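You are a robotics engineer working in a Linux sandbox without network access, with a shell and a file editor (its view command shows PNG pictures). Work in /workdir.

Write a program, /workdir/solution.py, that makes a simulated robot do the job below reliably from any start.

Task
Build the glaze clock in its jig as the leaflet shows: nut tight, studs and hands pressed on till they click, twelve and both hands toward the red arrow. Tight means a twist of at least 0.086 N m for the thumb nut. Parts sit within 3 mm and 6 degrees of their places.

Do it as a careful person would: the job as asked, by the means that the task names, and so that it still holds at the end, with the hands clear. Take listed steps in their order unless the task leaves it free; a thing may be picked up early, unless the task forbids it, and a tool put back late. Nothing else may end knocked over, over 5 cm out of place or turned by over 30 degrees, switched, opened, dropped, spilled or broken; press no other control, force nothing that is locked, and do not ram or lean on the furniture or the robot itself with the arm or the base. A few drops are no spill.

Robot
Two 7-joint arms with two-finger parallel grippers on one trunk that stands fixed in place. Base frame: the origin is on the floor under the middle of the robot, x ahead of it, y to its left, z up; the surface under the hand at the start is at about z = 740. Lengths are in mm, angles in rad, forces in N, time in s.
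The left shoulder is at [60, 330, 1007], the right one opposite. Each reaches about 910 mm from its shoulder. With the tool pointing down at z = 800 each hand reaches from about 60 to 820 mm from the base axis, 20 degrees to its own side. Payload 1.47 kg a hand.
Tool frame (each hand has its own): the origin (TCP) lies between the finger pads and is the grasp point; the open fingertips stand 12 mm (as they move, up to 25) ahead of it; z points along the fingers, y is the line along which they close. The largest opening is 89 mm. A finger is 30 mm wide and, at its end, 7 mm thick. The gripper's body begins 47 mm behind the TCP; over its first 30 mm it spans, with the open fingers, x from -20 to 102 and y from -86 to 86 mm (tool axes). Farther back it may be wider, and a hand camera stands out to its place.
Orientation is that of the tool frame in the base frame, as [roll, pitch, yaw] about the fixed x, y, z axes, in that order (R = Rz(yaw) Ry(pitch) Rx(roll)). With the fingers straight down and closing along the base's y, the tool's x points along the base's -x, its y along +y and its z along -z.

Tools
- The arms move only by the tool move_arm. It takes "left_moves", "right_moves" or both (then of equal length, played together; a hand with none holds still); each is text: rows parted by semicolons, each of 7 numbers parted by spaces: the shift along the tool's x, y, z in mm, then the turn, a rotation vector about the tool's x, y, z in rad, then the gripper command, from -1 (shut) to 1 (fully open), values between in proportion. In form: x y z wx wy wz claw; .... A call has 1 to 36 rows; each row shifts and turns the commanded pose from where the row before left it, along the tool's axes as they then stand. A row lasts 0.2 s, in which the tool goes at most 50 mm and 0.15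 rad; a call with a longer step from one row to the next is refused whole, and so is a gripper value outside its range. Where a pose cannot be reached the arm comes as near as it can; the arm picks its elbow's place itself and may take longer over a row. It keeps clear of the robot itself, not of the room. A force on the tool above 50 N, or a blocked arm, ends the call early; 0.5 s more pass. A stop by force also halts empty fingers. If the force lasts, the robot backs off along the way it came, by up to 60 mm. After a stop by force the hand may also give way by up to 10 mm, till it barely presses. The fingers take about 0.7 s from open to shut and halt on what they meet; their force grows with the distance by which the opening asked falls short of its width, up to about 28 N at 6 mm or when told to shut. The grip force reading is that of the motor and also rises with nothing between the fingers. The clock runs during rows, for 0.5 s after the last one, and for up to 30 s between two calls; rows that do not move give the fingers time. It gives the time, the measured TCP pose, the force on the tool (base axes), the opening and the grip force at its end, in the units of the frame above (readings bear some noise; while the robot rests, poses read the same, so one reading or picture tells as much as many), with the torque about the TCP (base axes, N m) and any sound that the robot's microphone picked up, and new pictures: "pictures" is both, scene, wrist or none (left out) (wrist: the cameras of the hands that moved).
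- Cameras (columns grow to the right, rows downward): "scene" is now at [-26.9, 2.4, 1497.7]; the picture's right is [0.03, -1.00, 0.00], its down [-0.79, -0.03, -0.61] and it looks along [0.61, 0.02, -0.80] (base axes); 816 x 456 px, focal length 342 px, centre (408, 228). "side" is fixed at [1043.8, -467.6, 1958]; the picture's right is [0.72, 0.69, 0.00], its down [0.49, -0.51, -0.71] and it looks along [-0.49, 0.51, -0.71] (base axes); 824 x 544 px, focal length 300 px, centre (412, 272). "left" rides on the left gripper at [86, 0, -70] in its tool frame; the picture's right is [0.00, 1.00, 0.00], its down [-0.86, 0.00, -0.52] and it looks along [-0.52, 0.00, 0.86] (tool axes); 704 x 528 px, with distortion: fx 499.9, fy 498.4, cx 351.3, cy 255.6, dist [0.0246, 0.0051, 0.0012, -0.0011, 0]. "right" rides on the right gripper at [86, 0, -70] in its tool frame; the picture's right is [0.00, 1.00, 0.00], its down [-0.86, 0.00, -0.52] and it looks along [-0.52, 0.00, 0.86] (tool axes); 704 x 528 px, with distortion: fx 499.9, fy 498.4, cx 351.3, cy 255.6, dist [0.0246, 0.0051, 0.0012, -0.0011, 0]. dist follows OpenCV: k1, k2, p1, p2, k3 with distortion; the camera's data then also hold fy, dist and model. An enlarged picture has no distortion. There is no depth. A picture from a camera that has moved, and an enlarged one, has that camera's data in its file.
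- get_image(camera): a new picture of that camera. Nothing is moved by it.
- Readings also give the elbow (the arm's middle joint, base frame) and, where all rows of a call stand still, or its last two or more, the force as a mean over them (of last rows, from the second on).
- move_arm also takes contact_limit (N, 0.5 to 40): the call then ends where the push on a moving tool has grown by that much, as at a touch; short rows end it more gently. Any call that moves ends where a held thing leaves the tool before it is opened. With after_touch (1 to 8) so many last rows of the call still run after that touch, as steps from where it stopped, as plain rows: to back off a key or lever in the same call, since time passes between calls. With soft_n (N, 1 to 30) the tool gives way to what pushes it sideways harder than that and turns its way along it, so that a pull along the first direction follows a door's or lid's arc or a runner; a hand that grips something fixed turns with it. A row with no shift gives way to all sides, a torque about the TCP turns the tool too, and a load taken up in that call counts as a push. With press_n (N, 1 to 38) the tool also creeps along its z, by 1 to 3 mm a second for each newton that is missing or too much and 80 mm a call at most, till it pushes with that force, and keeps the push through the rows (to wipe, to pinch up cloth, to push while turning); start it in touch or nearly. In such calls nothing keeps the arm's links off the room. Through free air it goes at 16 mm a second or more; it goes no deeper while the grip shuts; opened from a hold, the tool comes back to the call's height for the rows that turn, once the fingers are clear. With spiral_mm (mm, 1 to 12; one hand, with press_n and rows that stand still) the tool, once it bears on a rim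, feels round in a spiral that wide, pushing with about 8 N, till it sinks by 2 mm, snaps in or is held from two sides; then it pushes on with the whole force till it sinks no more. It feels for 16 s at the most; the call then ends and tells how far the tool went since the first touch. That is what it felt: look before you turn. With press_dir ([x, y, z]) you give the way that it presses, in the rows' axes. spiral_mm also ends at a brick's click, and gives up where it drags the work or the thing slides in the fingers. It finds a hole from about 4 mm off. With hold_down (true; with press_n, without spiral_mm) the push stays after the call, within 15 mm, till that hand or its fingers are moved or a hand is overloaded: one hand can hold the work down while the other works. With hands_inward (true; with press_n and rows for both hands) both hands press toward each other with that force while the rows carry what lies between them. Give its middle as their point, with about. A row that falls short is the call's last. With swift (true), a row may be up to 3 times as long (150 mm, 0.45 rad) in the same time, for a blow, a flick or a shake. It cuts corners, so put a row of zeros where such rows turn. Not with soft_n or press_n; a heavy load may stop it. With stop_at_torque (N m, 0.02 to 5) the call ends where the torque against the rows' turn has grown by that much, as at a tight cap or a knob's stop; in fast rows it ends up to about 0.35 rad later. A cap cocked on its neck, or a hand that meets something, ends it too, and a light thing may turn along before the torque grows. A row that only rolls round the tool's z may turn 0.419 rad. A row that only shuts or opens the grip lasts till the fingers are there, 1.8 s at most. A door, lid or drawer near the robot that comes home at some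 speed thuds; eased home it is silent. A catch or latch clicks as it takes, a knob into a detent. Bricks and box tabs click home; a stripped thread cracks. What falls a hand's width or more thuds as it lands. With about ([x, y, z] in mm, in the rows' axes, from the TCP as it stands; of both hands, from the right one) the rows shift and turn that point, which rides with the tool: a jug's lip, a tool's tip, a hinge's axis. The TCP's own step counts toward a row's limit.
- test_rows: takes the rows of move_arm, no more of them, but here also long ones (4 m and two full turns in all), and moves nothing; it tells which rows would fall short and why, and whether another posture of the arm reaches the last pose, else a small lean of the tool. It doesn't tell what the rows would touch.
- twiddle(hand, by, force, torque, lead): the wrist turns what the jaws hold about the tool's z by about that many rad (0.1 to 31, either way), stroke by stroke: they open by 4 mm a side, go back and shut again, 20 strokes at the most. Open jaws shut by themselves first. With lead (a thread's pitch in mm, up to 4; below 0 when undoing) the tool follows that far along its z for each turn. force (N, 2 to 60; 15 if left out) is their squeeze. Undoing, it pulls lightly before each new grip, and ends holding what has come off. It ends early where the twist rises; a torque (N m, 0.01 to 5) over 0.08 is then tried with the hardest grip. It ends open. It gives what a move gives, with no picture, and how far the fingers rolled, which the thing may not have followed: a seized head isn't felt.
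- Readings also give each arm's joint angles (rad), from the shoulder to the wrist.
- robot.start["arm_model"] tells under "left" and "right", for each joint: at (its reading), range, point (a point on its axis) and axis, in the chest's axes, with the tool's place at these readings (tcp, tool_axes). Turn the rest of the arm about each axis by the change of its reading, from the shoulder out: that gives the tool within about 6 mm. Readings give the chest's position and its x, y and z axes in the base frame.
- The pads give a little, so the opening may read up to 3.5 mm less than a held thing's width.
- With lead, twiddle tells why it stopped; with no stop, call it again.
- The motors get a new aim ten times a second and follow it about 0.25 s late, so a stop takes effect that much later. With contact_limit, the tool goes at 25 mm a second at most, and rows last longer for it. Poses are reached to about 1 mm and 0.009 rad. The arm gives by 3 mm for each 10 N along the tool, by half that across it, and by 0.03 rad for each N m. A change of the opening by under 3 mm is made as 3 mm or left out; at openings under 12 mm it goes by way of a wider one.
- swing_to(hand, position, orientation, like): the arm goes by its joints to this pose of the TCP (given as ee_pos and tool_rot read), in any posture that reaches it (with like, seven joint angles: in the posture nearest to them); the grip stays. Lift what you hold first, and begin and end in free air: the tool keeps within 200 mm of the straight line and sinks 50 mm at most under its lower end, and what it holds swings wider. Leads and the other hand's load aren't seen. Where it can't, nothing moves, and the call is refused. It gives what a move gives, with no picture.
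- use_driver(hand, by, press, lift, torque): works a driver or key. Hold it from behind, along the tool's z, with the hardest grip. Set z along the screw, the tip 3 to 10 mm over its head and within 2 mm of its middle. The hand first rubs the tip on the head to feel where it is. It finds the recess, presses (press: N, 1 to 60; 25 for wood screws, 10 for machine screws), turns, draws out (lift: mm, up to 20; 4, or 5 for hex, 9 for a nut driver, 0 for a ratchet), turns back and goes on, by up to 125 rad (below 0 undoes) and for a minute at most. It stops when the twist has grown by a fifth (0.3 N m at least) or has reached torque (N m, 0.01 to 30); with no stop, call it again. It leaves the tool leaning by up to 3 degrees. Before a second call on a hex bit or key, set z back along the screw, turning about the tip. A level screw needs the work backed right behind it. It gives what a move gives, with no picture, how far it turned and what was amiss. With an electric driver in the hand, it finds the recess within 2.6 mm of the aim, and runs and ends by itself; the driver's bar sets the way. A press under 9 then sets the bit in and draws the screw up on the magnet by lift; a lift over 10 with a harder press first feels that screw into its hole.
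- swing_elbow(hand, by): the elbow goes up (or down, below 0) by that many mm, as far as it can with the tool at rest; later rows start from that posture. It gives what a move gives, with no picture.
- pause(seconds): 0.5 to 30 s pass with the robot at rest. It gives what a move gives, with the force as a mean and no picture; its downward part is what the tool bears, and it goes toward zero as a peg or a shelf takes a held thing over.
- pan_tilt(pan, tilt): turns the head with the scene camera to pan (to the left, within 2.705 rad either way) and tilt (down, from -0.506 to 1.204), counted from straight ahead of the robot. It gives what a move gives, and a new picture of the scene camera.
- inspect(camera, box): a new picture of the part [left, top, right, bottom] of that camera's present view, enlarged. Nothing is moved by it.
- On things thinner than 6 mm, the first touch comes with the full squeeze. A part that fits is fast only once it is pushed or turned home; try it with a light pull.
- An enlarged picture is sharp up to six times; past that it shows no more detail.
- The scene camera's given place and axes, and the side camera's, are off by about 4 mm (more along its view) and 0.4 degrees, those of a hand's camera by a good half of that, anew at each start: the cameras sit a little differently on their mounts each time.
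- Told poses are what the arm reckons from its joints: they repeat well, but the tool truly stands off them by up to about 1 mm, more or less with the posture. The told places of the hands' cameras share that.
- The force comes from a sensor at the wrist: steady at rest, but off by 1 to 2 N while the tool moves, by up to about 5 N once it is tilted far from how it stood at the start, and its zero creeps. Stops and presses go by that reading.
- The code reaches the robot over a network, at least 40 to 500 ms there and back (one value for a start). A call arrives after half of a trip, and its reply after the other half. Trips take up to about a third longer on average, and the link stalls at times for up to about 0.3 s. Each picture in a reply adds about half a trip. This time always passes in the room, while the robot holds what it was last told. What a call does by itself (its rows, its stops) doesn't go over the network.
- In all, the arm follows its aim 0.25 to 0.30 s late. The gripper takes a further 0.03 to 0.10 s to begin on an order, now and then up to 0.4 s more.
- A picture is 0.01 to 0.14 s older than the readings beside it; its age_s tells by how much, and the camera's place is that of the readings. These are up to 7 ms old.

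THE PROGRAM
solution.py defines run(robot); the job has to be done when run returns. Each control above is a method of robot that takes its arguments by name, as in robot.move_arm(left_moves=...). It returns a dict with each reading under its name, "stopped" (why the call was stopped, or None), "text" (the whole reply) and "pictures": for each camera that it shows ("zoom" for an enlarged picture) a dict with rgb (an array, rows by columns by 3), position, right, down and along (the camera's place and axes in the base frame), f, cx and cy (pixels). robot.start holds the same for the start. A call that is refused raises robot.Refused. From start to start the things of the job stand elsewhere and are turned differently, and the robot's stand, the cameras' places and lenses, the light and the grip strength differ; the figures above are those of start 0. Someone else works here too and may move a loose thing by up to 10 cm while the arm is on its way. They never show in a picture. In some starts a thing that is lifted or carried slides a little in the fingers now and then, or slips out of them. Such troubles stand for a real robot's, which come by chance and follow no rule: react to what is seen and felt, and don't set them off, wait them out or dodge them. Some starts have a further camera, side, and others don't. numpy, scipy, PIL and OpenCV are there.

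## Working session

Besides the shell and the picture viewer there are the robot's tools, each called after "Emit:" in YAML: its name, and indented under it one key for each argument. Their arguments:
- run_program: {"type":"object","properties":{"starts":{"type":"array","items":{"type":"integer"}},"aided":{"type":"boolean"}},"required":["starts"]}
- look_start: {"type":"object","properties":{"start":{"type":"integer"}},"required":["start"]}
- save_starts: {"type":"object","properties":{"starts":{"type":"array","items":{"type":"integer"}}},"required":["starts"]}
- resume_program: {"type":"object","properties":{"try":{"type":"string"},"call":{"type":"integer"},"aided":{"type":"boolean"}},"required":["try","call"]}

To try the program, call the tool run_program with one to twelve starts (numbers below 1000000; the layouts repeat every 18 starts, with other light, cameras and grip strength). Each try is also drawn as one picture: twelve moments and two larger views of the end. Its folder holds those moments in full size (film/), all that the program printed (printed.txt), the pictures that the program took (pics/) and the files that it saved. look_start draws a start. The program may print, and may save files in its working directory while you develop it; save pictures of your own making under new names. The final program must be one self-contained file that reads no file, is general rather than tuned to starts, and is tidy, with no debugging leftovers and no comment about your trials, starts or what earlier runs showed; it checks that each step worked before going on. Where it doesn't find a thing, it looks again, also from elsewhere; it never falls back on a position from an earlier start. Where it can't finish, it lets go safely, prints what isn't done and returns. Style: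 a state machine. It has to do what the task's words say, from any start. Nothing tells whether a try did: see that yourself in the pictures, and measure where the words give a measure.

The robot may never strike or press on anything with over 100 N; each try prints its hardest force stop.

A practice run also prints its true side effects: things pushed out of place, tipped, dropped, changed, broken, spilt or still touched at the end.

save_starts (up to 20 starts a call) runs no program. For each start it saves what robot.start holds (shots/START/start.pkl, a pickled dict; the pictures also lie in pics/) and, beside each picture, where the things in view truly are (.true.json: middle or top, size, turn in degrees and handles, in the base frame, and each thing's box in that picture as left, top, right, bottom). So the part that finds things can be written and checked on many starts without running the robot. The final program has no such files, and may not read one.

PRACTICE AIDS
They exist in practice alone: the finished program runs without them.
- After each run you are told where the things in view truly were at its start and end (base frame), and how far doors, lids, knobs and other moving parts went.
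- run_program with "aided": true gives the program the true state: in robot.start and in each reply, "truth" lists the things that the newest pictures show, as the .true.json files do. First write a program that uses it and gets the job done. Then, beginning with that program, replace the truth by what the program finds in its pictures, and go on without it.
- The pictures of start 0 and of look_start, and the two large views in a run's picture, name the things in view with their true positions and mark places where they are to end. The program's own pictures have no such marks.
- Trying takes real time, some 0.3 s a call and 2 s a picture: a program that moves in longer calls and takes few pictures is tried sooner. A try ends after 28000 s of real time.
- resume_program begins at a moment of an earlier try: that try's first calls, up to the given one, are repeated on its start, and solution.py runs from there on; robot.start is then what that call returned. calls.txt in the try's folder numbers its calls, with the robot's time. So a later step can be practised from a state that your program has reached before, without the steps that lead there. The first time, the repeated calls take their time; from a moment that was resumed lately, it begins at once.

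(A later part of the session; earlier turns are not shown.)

```bash
cd /workdir && ls && wc -l src/*.py && cat build.sh
```

```text
__pycache__
build.sh
dev
pics
runs
shots
solution.py
src
start0
view
    17 src/00_head.py
   157 src/10_geometry.py
   231 src/20_views.py
   169 src/25_colours.py
    71 src/30_calibration.py
   420 src/40_parts.py
   203 src/50_bench.py
   334 src/60_arm.py
   203 src/70_crew.py
   344 src/75_handling.py
   551 src/80_job.py
  2700 total
#!/bin/bash
# ./build.sh [dev files] -> dev/lib.py and a logging solution.py; ./build.sh final -> the plain solution.py
cd /workdir; cat src/[0-9]*.py > dev/lib.py
if [ "$1" = final ]; then grep -v '^ *note(' dev/lib.py > solution.py
else cat dev/lib.py dev/tail.py "$@" > solution.py; fi
python -m py_compile solution.py
```

```bash
cd /workdir && cat src/40_parts.py
```

```text
# --------------------------------------------------------------------------
# The things of the job: their shapes, and how to find them in pictures
# --------------------------------------------------------------------------

TABLE_Z = 740.0
HERE = np.eye(4)


@dataclass
class Sighting:
    """Where a picture shows a part, and how surely, from 0 to 1."""
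    frame: np.ndarray = None
    merit: float = 0.0


def surest(sightings):
    return max(sightings, key=lambda sighting: sighting.merit)


@dataclass(eq=False)
class Board:
    """A wooden board on the table, with its frame in the middle of its top."""
    name: str
    half_x: float
    half_y: float
    thickness: float
    marks: tuple = ()         # more of its template
    standing: tuple = ()      # (x, y, half width, height) of what stands on it

    def template(self):
        return [("wood", grid(self.half_x - 5, self.half_y - 5, 36), 1.0),
                ("table", border(self.half_x + 13, self.half_y + 7, 25), 0.7), *self.marks]

    def outline(self, eye):
        top = Solid(HERE, self.half_x - 0.3, self.half_y - 0.3, 4, -1, -0.5)
        return hull_outline(eye, top.hull(), 8)

    def solids(self, frame):
        return [Solid(frame, self.half_x, self.half_y, 4, -self.thickness, 0)] + [
            Solid(frame @ pose((x, y, 0)), half, half, 6, 0, height)
            for x, y, half, height in self.standing]

    def find(self, plan, yaws, allowed=True):
        frame, score = plan.match(self.template(), yaws, 4, allowed)
        frame = pose(plan.views[0].slide(place(frame), TABLE_Z + self.thickness), frame[:3, :3])
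        fit = fit_outline(plan.views, frame, self.outline, [8, 8, 0, 0, 0, .12], [10, 6, 3, 2], 1.0)
        return fit.frame if score > 0.6 else None


POCKET_DEPTH = 15.0
POST_X, POST_YS, POST_HEIGHT = -20, (69, 23, -23, -69), 8.0
JIG = Board("jig", 110, 75, 12, (("red", [(93, -5), (93, 5), (97, 0)], 0.4),),
            ((0, 0, 38, POCKET_DEPTH), *[(x, y, 7, 16) for x in (-50, 50) for y in (-50, 50)]))
RACK = Board("rack", 41, 111, 12)
TRAY = Board("tray", 40, 94, 10, (("dark", [(-5, -23), (5, -23), (-5, -69), (10, -69)], 0.2),),
             tuple((POST_X, y, 6, POST_HEIGHT + 4) for y in POST_YS))
BOARDS = (JIG, RACK, TRAY)


CASE_HALF, CASE_HEIGHT = 28.0, 16.0
BUSH_RADIUS, BUSH_TOP = 4.0, 33.0
PIPE_RADIUS, PIPE_TOP = 2.65, 42.0
PIN_RADIUS, PIN_TOP = 1.5, 50.0


class Movement:
    """Its frame lies under its shaft, with x toward the hanger."""
    name = "movement"
    caught = 4.0          # it stops lower than this over its seat once it has found its way in
    askew = 0.5           # how far it may tip in the fingers and still be set there
    play = (2, 2, 1.5, .03, .03, .08)         # how it may shift and turn in the fingers
    proof = (0.6, 0.04)   # the share and the gain in closeness with which a fit shows a slip
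    template = [("case", grid(23, 23, 12), 1.0), ("case", border(36, 36, 12), -0.8)]
    case = Solid(HERE, CASE_HALF, CASE_HALF, 6, 0.5, CASE_HEIGHT - 0.5).hull()
    hanger = np.array(list(product((CASE_HALF, 45), (-10.2, 10.2), (3.6, 5.4))))
    stages = ((BUSH_RADIUS, CASE_HEIGHT, BUSH_TOP - 1), (PIPE_RADIUS, BUSH_TOP + 1, PIPE_TOP - 1),
              (PIN_RADIUS, PIPE_TOP + 1, PIN_TOP - 1))
    lettering = np.array([(x, y, CASE_HEIGHT) for x in (-19.5, -18, -16.5) for y in range(-18, 19)])

    def body(self, eye):
        """The case, and the straight sides of the bush, the pipe and the pin."""
        shaft = joined([hull_outline(eye, turned_points([(radius, low), (radius, high)]), 1.2)
                        for radius, low, high in self.stages])
        return joined([hull_outline(eye, self.case, 3), chosen(shaft, np.abs(shaft[1][:, 2]) > 0.9)])

    def outline(self, eye):
        """The body, and as much of the hanger as the case does not hide."""
        hanger = joined([hull_outline(eye, self.hanger, 2), circle((38, 0, 4.5), 4, 10)])
        at_top = hanger[0] + (eye - hanger[0]) * (CASE_HEIGHT - 4.5) / max(eye[2] - 4.5, CASE_HEIGHT)
        return joined([self.body(eye),
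                       chosen(hanger, np.minimum(hanger[0][:, 0], at_top[:, 0]) > CASE_HALF + 2)])

    def solids(self, frame):
        return [Solid(frame, CASE_HALF, CASE_HALF, 6, 0, CASE_HEIGHT),
                Solid(frame @ pose(37 * X), 9, 10, 0, 0, CASE_HEIGHT),
                cylinder(frame, BUSH_RADIUS, 0, PIN_TOP)]

    def spot(self, views, low, high, floor, allowed):
        plan = Plan(views, low, high, floor + CASE_HEIGHT - 3, 2.0)
        top, score = plan.match(self.template, all_yaws(6)[:15], 2.0, allowed(plan))
        return pose(at_height(place(top), floor), top[:3, :3]) if score > 0.5 else None

    def fit_resting(self, view, frame):
        """It lies level or, failing that, high up or askew on other things."""
        level = fit_outline([view], frame, self.body, [4, 4, .5, 0, 0, .1], [5, 3, 2, 1, 0.5])
        if level.share > 0.65:
            return level
        spread, top = [4, 4, 8, .12, .12, .1], apply(frame, CASE_HEIGHT * Z)
        fits = []
        for up, lean in product((0, 13, 26, 39), (np.zeros(3), *ring(0.2, 6), *ring(0.42, 10))):
            rotation = turn(lean) @ frame[:3, :3]
            guess = pose(view.slide(top, top[2] + up) - CASE_HEIGHT * rotation[:, 2], rotation)
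            fits.append(fit_outline([view], guess, self.body, spread, [6, 4, 2.5, 1.5], 0.8))
        askew = best_fit(fit_outline([view], fit.frame, self.body, spread, [2, 1, 0.5])
                         for fit in sorted(fits, key=lambda fit: -fit.share)[:5])
        return askew if askew.share > level.share + 0.12 else level

    def measure(self, view, frame):
        """The lettering on the case lies opposite the hanger."""
        def brightness(frame):
            shade = view.colours(apply(frame, self.lettering)).min(1).reshape(3, -1).max(0)
            return np.sort(shade)[:-10].mean()

        fit = self.fit_resting(view, frame)
        turns = [fit.frame @ flat_pose((0, 0, 0), yaw) for yaw in all_yaws(90)]
        return Sighting(max(turns, key=brightness), fit.share)


DIAL_THICKNESS = 6.4
RIM_INSIDE, RIM_OUTSIDE, RIM_TOP = 78.0, 86.0, 13.6
HOLE_CIRCLE, RING_RADIUS = 61.0, 12.5
HOLES = np.array([HOLE_CIRCLE * toward(-hour * math.tau / 12) for hour in range(12)])


class Face:
    """Its frame lies in the middle of its dial, with x toward the twelve."""
    name = "face"
    caught, askew, proof = 5.0, 0.6, (0.6, 0.04)
    play = (2, 2, 6, .08, .08, .03)
    template = [(colour, ring(9, 4, hole), 1.0) for colour, hole in zip(HOURS, HOLES)]
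    rings = joined([circle(hole, RING_RADIUS, 20) for hole in HOLES])

    def outline(self, eye):
        """The coloured rings, as far as the rim does not hide them."""
        at_rim = self.rings[0] + (eye - self.rings[0]) * RIM_TOP / max(eye[2], RIM_TOP + 1)
        return chosen(self.rings, np.hypot(at_rim[:, 0], at_rim[:, 1]) < RIM_INSIDE - 1.5)

    def solids(self, frame):
        return [cylinder(frame, RIM_OUTSIDE, -DIAL_THICKNESS, 0),
                cylinder(frame, RIM_OUTSIDE, 0, RIM_TOP, RIM_INSIDE)]

    def spot(self, views, low, high, floor, allowed):
        plan = Plan(views, low, high, floor + DIAL_THICKNESS, 2.5)
        frame, score = plan.match(self.template, all_yaws(5), 2.5, allowed(plan))
        return frame if score > 0.35 else None

    @staticmethod
    def poses_from_blots(view, layers):
        """The poses over the table that any three blots of the rings' colours allow."""
        blots = []
        for hour, layer in enumerate(layers):
            _, _, stats, middles = cv2.connectedComponentsWithStats(np.uint8(layer > 0.5))
            areas = stats[1:, cv2.CC_STAT_AREA]
            blots += [(hour, 2 * middles[1 + blot] + 1) for blot in np.argsort(-areas)[:2]
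                      if areas[blot] > 60 and HOURS[hour] != "white"]
        for three in combinations(blots, 3):
            hours, middles = map(list, zip(*three))
            if len(set(hours)) == 3:
                yield from (frame for frame in view.poses_from(HOLES[hours], middles)
                            if frame[2, 2] > 0.5 and -25 < frame[2, 3] - TABLE_Z < 130)

    def fit_anyhow(self, view, guesses=()):
        """Finds it in a near picture by its colours, wherever it is and however it is tilted."""
        pixels = np.stack(np.meshgrid(*[np.arange(1.0, size, 2) for size in view.size]), -1)
        tones, shown = Tones(view.balanced(pixels)), view.shows(pixels)
        layers = [np.float32(hour_layer(tones, colour) * shown) for colour in HOURS]
        frames = [*guesses, *self.poses_from_blots(view, layers)]
        if not frames:
            return best_fit([])
        marks = view.project([apply(frame, HOLES[:, None] + ring(9, 6)) for frame in frames])
        merit = sum((view.sample(marks[:, hour] / 2, layer) * view.shows(marks[:, hour])).sum(1)
                    for hour, layer in enumerate(layers))
        fits = [fit_outline([view], frames[best], self.outline, [5, 5, 12, .1, .1, .1],
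                            [5, 4, 3, 2, 1, 0.5]) for best in np.argsort(-merit)[:6]]
        return best_fit(fit for fit in fits if fit.seen > 55)

    def see(self, view):
        """If it lies nearly flat on the table, it is taken to lie quite so."""
        fit = self.fit_anyhow(view)
        if fit.share and abs(fit.frame[2, 3] - TABLE_Z - DIAL_THICKNESS) < 3 and fit.frame[2, 2] > 0.9995:
            flat = flat_pose(view.slide(place(fit.frame), TABLE_Z + DIAL_THICKNESS), yaw_of(fit.frame))
            fit = fit_outline([view], flat, self.outline, [4, 4, .5, 0, 0, .1], [2, 1, 0.5])
        return Sighting(fit.frame, fit.share)


MOVEMENT, FACE = Movement(), Face()
SHAFT_STAGES = ((BUSH_RADIUS, 0, 10.0), (PIPE_RADIUS, 11, 19.3), (PIN_RADIUS, 20, 27.3))


def shaft_outline(eye, lowest):
    """The shaft, from that height over the dial on."""
    parts = []
    for stage, (radius, low, high) in enumerate(SHAFT_STAGES):
        low = max(low, lowest)
        if high > low + 3:
            outline = hull_outline(eye, turned_points([(radius, low), (radius, high)]), 0.6)
            keep = outline[0][:, 2] > low + 0.5
            for radius, low, high in SHAFT_STAGES[stage + 1:]:
                keep &= ~behind(outline[0], eye, radius + 0.6, low - 1, high)
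            parts.append(chosen(outline, keep))
    return joined(parts)


def fit_shaft(view, frame, lowest):
    return fit_outline([view], frame, lambda eye: shaft_outline(eye, lowest), [1, 1, 0, 0, 0, 0],
                       [2, 1, 0.5, 0.3])


STUD_RADIUS, STUD_TOP = 8.0, 15.0
PEG_RADIUS, PEG_LENGTH = 3.4, 5.6
HEAD_POINTS = turned_points([(8, 0), (7.8, 10.5), (7.4, 12), (6.2, 13.6), (4.4, 14.5), (2, 15)])
PEG_POINTS = turned_points([(2.3, -PEG_LENGTH), (PEG_RADIUS, -3.8), (PEG_RADIUS, 0)], 16)
STUD_POINTS = np.concatenate([HEAD_POINTS, PEG_POINTS])
STUD_MIDDLE = 6.8 * Z
LYING = math.radians(91.5)
PEG_DOWN = np.diag([1.0, -1.0, -1.0])         # a stud's axes in a tool that points to its peg


def head_outline(eye):
    return hull_outline(eye, HEAD_POINTS, 1.0)


def resting_stud(view, middle, yaw, tilt, floor):
    """A stud that touches the floor, with the middle of its head in line of sight with a point."""
    rotation = turn(yaw * Z) @ turn(tilt * Y)
    lowest = ((STUD_POINTS - STUD_MIDDLE) @ rotation[2]).min()
    return pose(view.slide(middle, floor - lowest) - rotation @ STUD_MIDDLE, rotation)


class StudPatch:
    """The pixels round a stud, to judge how well a pose of it explains them."""

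    def __init__(self, view, middle, colour):
        self.view = view
        self.step = view.scale(middle) / 2
        self.first = view.project(middle) - 36 * self.step
        span = np.arange(73) * self.step
        pixels = self.first + np.stack(np.meshgrid(span, span), -1)
        tones, shown = Tones(view.balanced(pixels)), view.shows(pixels)
        head, table = hour_layer(tones, colour), tones.bare_table()
        self.head = (head - 0.25 - 0.5 * table) * shown
        grey = tones.chance("grey", BACKGROUND + tuple(c for c in HOURS if c != "white"))
        self.peg = self.head if colour == "white" else 2 * (grey - 0.35) * shown

    def region(self, frame, points):
        cells = (self.view.project(apply(frame, points)) - self.first) / self.step
        hull = cv2.convexHull(np.rint(16 * cells).astype(np.int32))
        return cv2.fillConvexPoly(np.zeros(self.head.shape, np.uint8), hull, 1, shift=4) > 0

    def score(self, frame):
        head, peg = self.region(frame, HEAD_POINTS), self.region(frame, PEG_POINTS)
        if apply(inverse(frame), place(self.view.camera))[2] < 0:
            head &= ~peg
        else:
            peg &= ~head
        return (self.head[head].sum() + self.peg[peg].sum()) / 700


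class Stud:
    """Its frame lies in its shoulder, with z from the peg to the dome."""
    caught, askew, proof = 4.0, 0.13, (0.85, 0.19)
    play = (2, .3, 1, 0, .04, 0)
    bulk = STUD_POINTS

    def __init__(self, hour):
        self.colour, self.hole = HOURS[hour], HOLES[hour]
        self.name = self.colour + " stud"

    def outline(self, eye):
        head, peg = head_outline(eye), hull_outline(eye, PEG_POINTS, 0.7)
        peg = chosen(peg, (peg[0][:, 2] < -0.4) & ~behind(peg[0], eye, STUD_RADIUS + 0.4, 0, 12))
        hidden = behind(head[0], eye, PEG_RADIUS + 0.7, -PEG_LENGTH, 0.4)
        return joined([chosen(head, ~hidden), peg])

    def solids(self, frame):
        return [cylinder(frame, STUD_RADIUS, 0, STUD_TOP - 1),
                cylinder(frame, PEG_RADIUS, -PEG_LENGTH, 0)]

    def fit_seated(self, view, seat):
        return fit_outline([view], seat, head_outline, [.3, .3, 3, 0, 0, 0], [3, 2, 1, 0.5])

    def fit(self, view, middle, floor):
        """Its pose where it rests about there, and a score for that; lying is the likeliest."""
        patch = StudPatch(view, middle, self.colour)
        results = []
        for tilt, step, tries in ((LYING, 15, 4), (0.8, 30, 1), (2.0, 20, 2), (2.6, 30, 2),
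                                  (3.1, 360, 1)):
            lying = tilt == LYING
            spread = [0, 2, 2, .3, 0, 0] if lying else [2, 2, 2, .3, .2, 0]
            guesses = [resting_stud(view, middle, yaw, tilt, floor) for yaw in all_yaws(step)]
            for frame in sorted(guesses, key=patch.score, reverse=True)[:tries]:
                for reaches in ([2.5, 2, 1.5], [1.2, 0.8, 0.5]):
                    fit = fit_outline([view], frame, self.outline, spread, reaches)
                    axis = fit.frame[:3, 2]
                    frame = resting_stud(view, apply(fit.frame, STUD_MIDDLE), heading(axis),
                                         LYING if lying else angle_between(axis, Z), floor)
                results.append((frame, patch.score(frame) + 0.6 * fit.share + 0.07 * lying))
        return max(results, key=lambda result: result[1])


STUDS = tuple(Stud(hour) for hour in range(12))


def spot_studs(plan, studs, allowed, possible):
    """Gives each of these studs the spot that suits its colour best, and no spot to two.

    allowed marks the cells that may show a stud, possible those where its middle may lie.
    """
    scores = [plan.spots(hour_layer(plan.tones, stud.colour) * plan.seen * allowed, 7, 11, 15)
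              * possible for stud in studs]
    peaks = [peak for score in scores for peak in plan.peaks(score, 4, 14)]
    spots = []
    for point, _ in sorted(peaks, key=lambda peak: -peak[1]):
        if all(flat_distance(point, spot) > 11 for spot in spots):
            spots.append(point)
    near = np.ones((5, 5), np.uint8)
    merit = np.array([cv2.dilate(score, near)[plan.index(spots)] for score in scores])
    rows, columns = linear_sum_assignment(-np.log(np.maximum(merit, 0.25)))
    return [(studs[row], spots[column], merit[row, column]) for row, column in zip(rows, columns)]


BLADE_HEIGHT = 2.5


@dataclass(eq=False)
class Fitting:
    """A part that goes onto the shaft; its frame lies under its hub, with x along a blade."""
    name: str
    radius: float
    height: float
    hole: float           # radius of the hole in its top
    tips: float           # height of the fingertips over its underside when it is held
    seat: float           # height of its place over the dial
    caught: float         # it stops lower than this over its place once the shaft is in its hole
    blade: tuple = ()     # (distance from the hub's middle, half width)
    askew, proof = 0.3, (0.75, 0.13)

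    @property
    def bulk(self):
        return turned_points([(self.radius, 0), (self.radius, self.height)])

    def outline(self, eye):
        hub = hull_outline(eye, self.bulk, 1.2)
        if self.hole:
            return joined([hub, circle(self.height * Z, self.hole, 14)])
        if not self.blade:
            return hub
        blade = hull_outline(eye, np.array([(x, side * half, BLADE_HEIGHT) for x, half in self.blade
                                            for side in (-1, 1)]), 1.5)
        return joined([chosen(hub, (hub[0][:, 0] < 0) | (np.abs(hub[0][:, 1]) > 3)),
                       chosen(blade, (blade[0][:, 0] > self.radius + 2)
                              & ~behind(blade[0], eye, self.radius + 1, 0, self.height))])

    def solids(self, frame):
        solids = [cylinder(frame, self.radius, 0, self.height)]
        if self.blade:
            half = self.blade[-1][0] / 2
            solids.append(Solid(frame @ pose(half * X), half, 4, 4, 1, BLADE_HEIGHT + 0.5))
        return solids

    @property
    def play(self):
        return 1.5, .3, .7, 0, .03, .05 if self.blade else 0

    @property
    def template(self):
        paint = "hand" if self.blade else "brass"
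        parts = [(paint, ring(0.72 * self.radius, 8), 1.0), (paint, ring(self.radius + 4, 12), -0.8)]
        if self.blade:
            along = np.linspace(14, self.blade[-1][0] - 8, 5)
            parts += [(paint, [(x, 0) for x in along], 0.6),
                      (paint, [(x, y) for x in along for y in (-9, 9)], -0.5)]
        return parts

    def spot(self, views, low, high, floor, allowed):
        """It is likeliest to stand upright, but a hand may have fallen on its side or its back."""
        plan = Plan(views, low, high, floor + self.height / 2, 1.5)
        found, score = plan.match(self.template, all_yaws(6 if self.blade else 360), 1.2, allowed(plan))
        sightings = []
        for roll in all_yaws(90 if self.blade else 360):
            rotation = found[:3, :3] @ turn(0.09 * abs(math.sin(roll)) * Y) @ turn(roll * X)
            origin = place(found) - self.height / 2 * rotation[:, 2]
            frame = pose(at_height(origin, floor - (self.bulk @ rotation[2]).min()), rotation)
            sightings.append(self.measure(views[0], frame))
            sightings[-1].merit -= 0.08 * (roll != 0)
        return surest(sightings).frame if score > 0.45 else None

    def measure(self, view, frame):
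        fit = fit_outline([view], frame, self.outline, [3, 3, 0, 0, 0, .1 if self.blade else 0],
                          [4, 2, 1, 0.5], axes=np.eye(3))
        return Sighting(fit.frame, fit.share)

    def fit_seated(self, view, seat):
        """It may sit on its seat, or be caught higher up the shaft."""
        fits = [fit_outline([view], lifted(seat, up), self.outline,
                            [.3, .3, 3, 0, 0, .1 if self.blade else 0], [3, 2, 1, 0.5])
                for up in (0, 5, 10)]
        return fits[0] if fits[0].share > 0.55 else best_fit(fits)


WASHER = Fitting("washer", 12, 2, 0, -2.2, 0, 5.5)
NUT = Fitting("nut", 9.6, 8, 4.2, 1.5, 2, 7.3)
HOUR_HAND = Fitting("hour hand", 6.5, 8, 0, 1.5, 11, 4.5, ((4, 2), (23, 4.5), (34, 0)))
MINUTE_HAND = Fitting("minute hand", 6.5, 10, 0, 1.5, 20, 4, ((4, 1.7), (35, 3), (50, 0)))
HANDS = (HOUR_HAND, MINUTE_HAND)
FITTINGS = (WASHER, NUT, *HANDS)

LEAFLET_ORDER = (MOVEMENT, FACE, WASHER, NUT, *STUDS, *HANDS)
```

```bash
cd /workdir && cat src/75_handling.py
```

```text
# --------------------------------------------------------------------------
# Ways of taking a part
# --------------------------------------------------------------------------

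@dataclass(eq=False)
class Grip:
    """A pose of the tool in which its fingers shut on a part."""
    cost: float
    arm: Arm
    tool: np.ndarray
    width: float
    gap: float = 10.0             # how much wider than the part the fingers come down
    slide: float = 0.0            # they come down that far along the tool's x, and slide back
    goal: np.ndarray = None       # the tool's pose with the part in its place
    up: tuple = (0, 0, 1)         # the side that they come from
    room: float = 0.0             # how clear of other things they stay

    @property
    def opening(self):
        return self.width + self.gap

    def landing(self, tool):
        return tool @ pose(self.slide * X)

    def over(self, tool, height):
        return shifted(tool, height * np.array(self.up))


def fingers_at(point, yaw, width, pitch=0.0, along=0.0):
    """The tool whose fingertips reach down to a point's height, and lie over it that far along x."""
    rotation = pointing_down(yaw, pitch)
    rise = FINGER_HALF_WIDTH * abs(math.sin(pitch)) + along * math.sin(pitch)
    return pose(point + rise * Z - rotation @ (along, 0, tip_ahead(width)), rotation)


def strain(arm, tool):
    """A cost for rolling the wrist far from the middle of its range."""
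    return 0.3 * arm.posture(tool)[1] ** 2


def movement_grips(arms, frame, seat):
    """By the bush; a leaning hand reaches farther, and nearer to its own shoulder."""
    for arm, yaw, pitch in product(arms, all_yaws(30), (0, 0.2, -0.2, 0.35, -0.35)):
        grip = fingers_at((CASE_HEIGHT + 3) * Z, yaw, 2 * BUSH_RADIUS, pitch, -20 * pitch)
        yield Grip(strain(arm, frame @ grip) + strain(arm, seat @ grip) + 3 * arms.index(arm)
                   + 30 * abs(pitch), arm, frame @ grip, 2 * BUSH_RADIUS, 16, goal=seat @ grip,
                   up=frame[:3, 2])


def face_grips(arms, frame, seat):
    """By the rim."""
    width = RIM_OUTSIDE - RIM_INSIDE
    for arm, at, side in product(arms, all_yaws(15), (1, -1)):
        grip = fingers_at((RIM_INSIDE + width / 2) * toward(at) - 0.3 * Z, at + side * math.pi / 2,
                          width)
        yield Grip(strain(arm, frame @ grip) + strain(arm, seat @ grip) + 3 * arms.index(arm), arm,
                   frame @ grip, width, 16, goal=seat @ grip, up=frame[:3, 2])


def fitting_grips(arms, fitting, frame, seat, lowest):
    """By the hub, with a blade between the fingers; the fingertips stay above lowest."""
    width = 2 * fitting.radius
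    tips = max(fitting.tips, lowest - frame[2, 3])
    for arm, pitch in product(arms, (0, 0.1, 0.2, 0.3, -0.25)):
        if fitting.blade:
            yaws = [(yaw_of(frame) + flip, yaw_of(seat) + flip) for flip in (0, math.pi)]
        else:
            yaws = [(arm.facing(place(frame)) + roll, arm.facing(place(seat)))
                    for roll in all_yaws(20)]
        for pair in yaws:
            tool, goal = [fingers_at(place(end) + tips * Z, yaw, width, pitch, -9 * np.sign(pitch))
                          for end, yaw in zip((frame, seat), pair)]
            yield Grip(strain(arm, tool) + strain(arm, goal) + 12 * abs(pitch)
                       + 0.5 * arms.index(arm), arm, tool, width, goal=goal)


def toppled_grips(arms, hand, frame, floor):
    """A fallen hand by its hub, at the edge that the tool can be tipped over, and clear of the blade."""
    width = 2 * hand.radius
    if frame[2, 2] < -0.7:
        stances = [(place(frame), yaw_of(frame) + flip, -0.35, 6) for flip in (0, math.pi)]
    else:
        stances = [(apply(frame, (BLADE_HEIGHT + 1.5) * Z), heading(frame[:3, 2]), 0, -FINGER_HALF_WIDTH)]
    for arm, (point, yaw, pitch, along) in product(arms, stances):
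        tool = fingers_at(at_height(point, floor + 1.5), yaw, width, pitch, along)
        yield Grip(strain(arm, tool), arm, tool, width)


def peg_grip(arm, frame, floor):
    """A lying stud by its peg, with the shoulder against the fingers' edges."""
    tool = fingers_at(at_height(place(frame), floor + 2.5), heading(-frame[:3, 2]), 2 * PEG_RADIUS,
                      along=0.8 - FINGER_HALF_WIDTH)
    return Grip(-6, arm, tool, 2 * PEG_RADIUS, gap=5, slide=3.6)


def head_grips(arms, frame, floor):
    """A stud in any pose, only to lay it down elsewhere; best across its axis.

    One that stands on its dome is best held at the edge that the tool can be tipped over.
    """
    stances = [(0, along) for along in (0, 5, -5, 9, -9)] + [
        (side * pitch, -side * along) for side in (1, -1)
        for pitch, along in ((0.17, 4), (0.17, 9), (0.35, 11), (0.52, 12.5), (0.75, 14.5))]
    middle, axis = apply(frame, STUD_MIDDLE), frame[:3, 2]
    on_dome = axis[2] < -0.5
    for yaw in heading(axis) + all_yaws(15):
        across = toward(yaw + math.pi / 2)
        reach = (apply(frame, STUD_POINTS) - middle) @ across
        centre = middle + across * (reach.max() + reach.min()) / 2
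        skew = math.asin(min(abs(across @ axis), 1))
        for arm, (pitch, along) in product(arms, stances):
            tool = fingers_at(at_height(centre, floor + 1.8), yaw, np.ptp(reach), pitch, along)
            cost = (1.5 * abs(math.sin(2 * skew)) + 0.6 * skew + 3 * abs(pitch)
                    + (abs(along + 9) / 4 - 3 * axis @ toward(yaw) if on_dome else abs(along) / 12)
                    + 0.5 * strain(arm, tool) + 0.7 * arms.index(arm))
            for gap, tight in ((9, 0), (5, 1.5)):
                yield Grip(cost + tight, arm, tool, np.ptp(reach), gap)


# --------------------------------------------------------------------------
# Taking parts, and setting them down
# --------------------------------------------------------------------------

NUDGE = 36.0


class Handlers(Crew):
    """The crew, handling parts."""

    def room(self, tool, opening, without=(), heights=(0, 6, 14, 30, 50), up=Z):
        """How clear of things a hand stays as it comes straight down to a pose."""
        points = apply(tool, hand_points(opening)) + np.array(heights)[:, None, None] * up
        return min(self.bench.clearance(points, without).min(),
                   points[..., 2].min() - TABLE_Z + 5)

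    def best_grip(self, part, grips):
        """The best of these grips, if any: clear of things, in reach, and not one that has failed."""
        best, least = None, math.inf
        for grip in sorted(grips, key=lambda grip: grip.cost):
            if grip.cost >= least:
                break
            ends = [tool for tool in (grip.tool, grip.goal) if tool is not None]
            if not all(grip.arm.nears(tool) for tool in ends):
                continue
            grip.room = min(self.room(tool, grip.opening, (part,), up=grip.up)
                            for tool in (grip.tool, grip.landing(grip.tool)))
            if part is FACE:
                grip.room = min(grip.room, self.room(grip.goal, grip.opening, (part,)))
            failures = sum(np.abs(tool - grip.tool)[:3].max(0) @ (1, 1, 1, 0.05) < 0.8
                           for tool in self.failed_grips)
            cost = grip.cost + 0.45 * max(5 - grip.room, 0) ** 2 + 4 * failures
            if grip.room > -5 and cost < least and all(grip.arm.reaches(lifted(tool, up))
                                                       for tool in ends for up in (0, 60)):
                best, least = grip, cost
        note(f"      grip for {part.name} " + (f"cost {best.cost:.1f} -> {least:.1f} room {best.room:.1f} {best.arm.side} slide {best.slide} width {best.width:.1f} gap {best.gap} lean {np.linalg.norm(best.arm.posture(best.tool)[0]):.2f} roll {best.arm.posture(best.tool)[1]:.2f}" if best else "none"))
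        return best

    def shut_on(self, part, grip):
        """Shuts the fingers on a part, after a last look from just above it; gives the tool's pose."""
        if grip is None:
            raise Setback(f"no hand can get at the {part.name}")
        arm, known = grip.arm, self.bench[part]
        wide = grip.opening + 28
        height = 30 if self.room(grip.tool, wide, (part,), (30, 45), grip.up) > 3 else 58
        self.travel(arm, grip.over(grip.tool, height), wide)
        view = arm.view()
        turning = 0 if part in (WASHER, NUT) else 0.06
        fit = fit_outline([view], known, part.outline, [2, 2, 0, 0, 0, turning], [3, 2, 1, 0.5],
                          axes=np.eye(3))
        note("take " + part.name, view, fit, part.outline)
        note(f"      moved by {np.round(place(fit.frame) - place(known), 2)}")
        if fit.share < 0.35:
            raise Setback(f"the {part.name} is no longer where it was")
        self.bench[part] = fit.frame
        self.failed_grips.append(grip.tool)
        tool = fit.frame @ inverse(known) @ grip.tool
        arm.grip(grip.opening)
        arm.move(grip.over(grip.landing(tool), 20), step=CAREFUL)
        if arm.feel_to(grip.landing(tool)) > 2.5:
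            raise Setback(f"the fingers met something beside the {part.name}")
        if grip.slide:
            arm.feel_to(tool)
        arm.grip(SHUT)
        if not arm.holds(grip.width):
            raise Setback(f"the fingers missed the {part.name}")
        return tool

    def take(self, part, grip):
        tool, frame = self.shut_on(part, grip), self.bench.frames.pop(part)
        grip.arm.load = Load(part, inverse(tool) @ frame, frame, grip.width)

    @staticmethod
    def check_load(arm):
        if arm.empty:
            raise Setback(f"the {arm.load.part.name} has left the fingers")

    def show_load(self, arm, seat, height):
        """Holds the load over its seat and measures how it lies in the fingers; gives the view.

        Where that differs much from what was thought, it is put right and measured anew.
        """
        load = arm.load
        for attempt in range(3):
            goal = lifted(seat, height) @ inverse(load.held)
            if attempt:
                arm.move(goal, step=load.step)
            else:
                self.travel(arm, goal)
            self.check_load(arm)
            view, tool = arm.view(), arm.tool
            fit = load.fit(view, tool)
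            note("held " + load.part.name, view, fit, load.part.outline)
            note(f"      held change {np.round(place(inverse(tool) @ fit.frame) - place(load.held), 2)} {np.round(turn_vector((inverse(tool) @ fit.frame @ inverse(load.held))[:3, :3]), 3)}")
            if fit.share < 0.45:
                if len(self.failed_grips) < 3:
                    raise Setback(f"the {load.part.name} does not show as it was taken")
                break
            settled = lies_near(fit.frame, tool @ load.held, 3.5, 0.1)
            load.held = inverse(tool) @ fit.frame
            if load.askew or not arm.reaches(seat @ inverse(load.held), 0):
                raise Setback(f"the {load.part.name} has turned too far in the fingers")
            if settled:
                break
        return view.less(load.part.solids(tool @ load.held))

    def lower(self, arm, seat, height):
        """Feels the load down onto its seat from that height; where it catches, it is eased about.

        The face would be prised out of the fingers by rubbing, so it is lifted and tried again.
        """
        part, goal = arm.load.part, seat @ inverse(arm.load.held)
        force = 5 if part is FACE else 3

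        def left():
            self.check_load(arm)
            note(f"      seat miss {np.round(place(arm.tool) - place(goal), 2)}")
            return arm.tool[2, 3] - goal[2, 3]

        arm.move(lifted(goal, height), step=arm.load.step)
        arm.feel_to(lifted(goal, -1.5), force)
        shifts = [np.zeros(3), *ring(2.2, 4)] if part is FACE else [np.zeros(3), *ring(1.3, 5),
                                                                    *ring(2.4, 8)]
        while (before := left()) > part.caught:
            if not shifts:
                raise Setback(f"the {part.name} does not go into its place")
            aside = shifted(goal, shifts.pop(0))
            if part is FACE:
                arm.play(arm.between(arm.aim, lifted(aside, before + 7), FEELING))
                arm.feel_to(lifted(aside, -1.5), force)
            else:
                arm.rub(place(aside))
                if part.caught < left() < before - 1.5:
                    arm.feel_to(lifted(arm.aim, -1.5 - left()), force)

    def let_go(self, arm, gap):
        """Opens the fingers, notes where the load is left, and rises clear of it."""
        load = arm.load
        self.bench[load.part], arm.load = arm.tool @ load.held, None
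        arm.grip(load.width + gap)
        arm.back_off(45 * Z)

    def lay_down(self, arm, tool, height, gap):
        """Sets the load down with the tool in that pose, feeling its way from that height."""
        self.travel(arm, lifted(tool, height))
        arm.feel_to(tool, 3 if arm.load.part in STUDS else 5)
        self.let_go(arm, gap)

    def nudge(self, stud):
        """Rolls a stud toward open ground, with the shut fingertips on its back."""
        bench, frame = self.bench, self.bench[stud]
        middle, points = apply(frame, STUD_MIDDLE), apply(frame, STUD_POINTS)
        top = points[points[:, 2] > points[:, 2].max() - 0.5].mean(0)
        ways = []
        for arm, yaw, side in product(self.arms, all_yaws(15), (1, -1)):
            tool, way = fingers_at(top, yaw + (side < 0) * math.pi, SHUT, along=9 * side), toward(yaw)
            room = bench.clearance(middle + np.outer((4, 10, 20, NUDGE), way), (stud,))
            if (middle + NUDGE * way)[0] > bench.area()[0][0] + 25:
                ways.append((strain(arm, tool) + 25 * (way @ frame[:3, 2]) ** 2
                             - np.minimum(room, 30).mean(), arm, tool, way))
        for _, arm, tool, way in sorted(ways, key=lambda way: way[0]):
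            ends = (tool, shifted(tool, NUDGE * way))
            if all(arm.reaches(end) and self.room(end, SHUT, bench.loose_studs()) > 1 for end in ends):
                self.travel(arm, lifted(tool, 30), SHUT)
                arm.move(lifted(tool, 9), step=CAREFUL)
                arm.feel_to(lifted(tool, -3), 2)
                note(f"      nudge from {np.round(middle)} along {np.round(way, 2)} axis {np.round(frame[:3, 2], 2)} top at {arm.tool[2, 3] - tool[2, 3]:.1f}")
                arm.press(3)
                arm.feel_to(shifted(arm.aim, NUDGE * way), 8)
                note(f"      ends at {arm.tool[2, 3] - tool[2, 3]:.1f}")
                arm.back_off(45 * Z)
                bench[stud] = shifted(frame, NUDGE / 2 * way)
                return
        raise Setback(f"the {stud.name} is hemmed in")

    def free_spots(self, near, picker):
        """Open places on the table where the picker can take a small part, the best first."""
        jig = self.bench[JIG]
        spots = at_height(grid(150, 420, 14) + jig[:2, 3] - (15, 0), TABLE_Z + 5)
        room = np.minimum(self.bench.clearance(spots),
                          np.linalg.norm(spots[:, :2] - jig[:2, 3], axis=1) - RIM_OUTSIDE - 8)
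        for barred in self.barred_spots:
            room[np.linalg.norm(spots - barred, axis=1) < 70] = 0
        reach, *parked = (np.linalg.norm((spots - point)[:, :2], axis=1) for point in
                          (picker.chain.shoulder, picker.parking, picker.other_parking))
        cost = (np.linalg.norm(spots - near, axis=1) / 100 + np.maximum(56 - room, 0) / 4
                + np.maximum(np.abs(reach - 500) - 160, 0) / 5
                + np.maximum(280 - np.minimum(*parked), 0) / 5)
        return spots[np.argsort(cost)[:60]]

    def lay_aside(self, arm, picker):
        """Lays the load in an open place, turned to suit the picker: a stud on its side, a hand upright."""
        load, part = arm.load, arm.load.part
        bulk, axis = apply(load.held, part.bulk), load.held[:3, 2]
        body = np.concatenate([bulk, hand_points(load.width)])

        def awkwardness(pitch):
            up = pointing_down(0, pitch)[2]
            drop = (bulk @ up).min() - (body @ up).min()
            wrong = max(abs(up @ axis) - 0.2, 0) if part in STUDS else 2 * angle_between(up, axis)
            return 4 * wrong + drop / 5 + 0.7 * abs(pitch)

        pitch = min(np.arange(-0.52, 0.95, 0.13), key=awkwardness)
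        lowest = ((body - place(load.held)) @ pointing_down(0, pitch)[2]).min()
        for spot in self.free_spots(place(load.source), picker):
            ways = []
            for yaw in wrap(all_yaws(20)):
                rotation = pointing_down(yaw_of(arm.aim) + yaw, pitch)
                tool = pose(at_height(spot, TABLE_Z + 0.6 - lowest) - rotation @ place(load.held),
                            rotation)
                again = (peg_grip(picker, tool @ load.held, TABLE_Z).tool if part in STUDS else
                         fingers_at(spot, yaw_of(tool @ load.held), load.width))
                ways.append((0.3 * abs(yaw) + strain(arm, tool)
                             + 3 * max(abs(picker.posture(again)[1]) - 1.9, 0), tool, again))
            for _, tool, again in sorted(ways, key=lambda way: way[0])[:8]:
                if (min(self.room(tool, load.width + 6), self.room(again, 24)) > 5
                        and all(hand.reaches(lifted(stance, up), 20) for up in (0, 60)
                                for hand, stance in ((arm, tool), (picker, again)))):
                    self.barred_spots.append(spot)
                    self.lay_down(arm, tool, 22 + load.margin, 6)
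                    self.barred_spots.pop()
                    if part in HANDS:
                        self.bench[part] = flat_pose(at_height(spot, TABLE_Z), yaw_of(again))
                    return
        raise Setback(f"there is no room to lay the {part.name} down")
```

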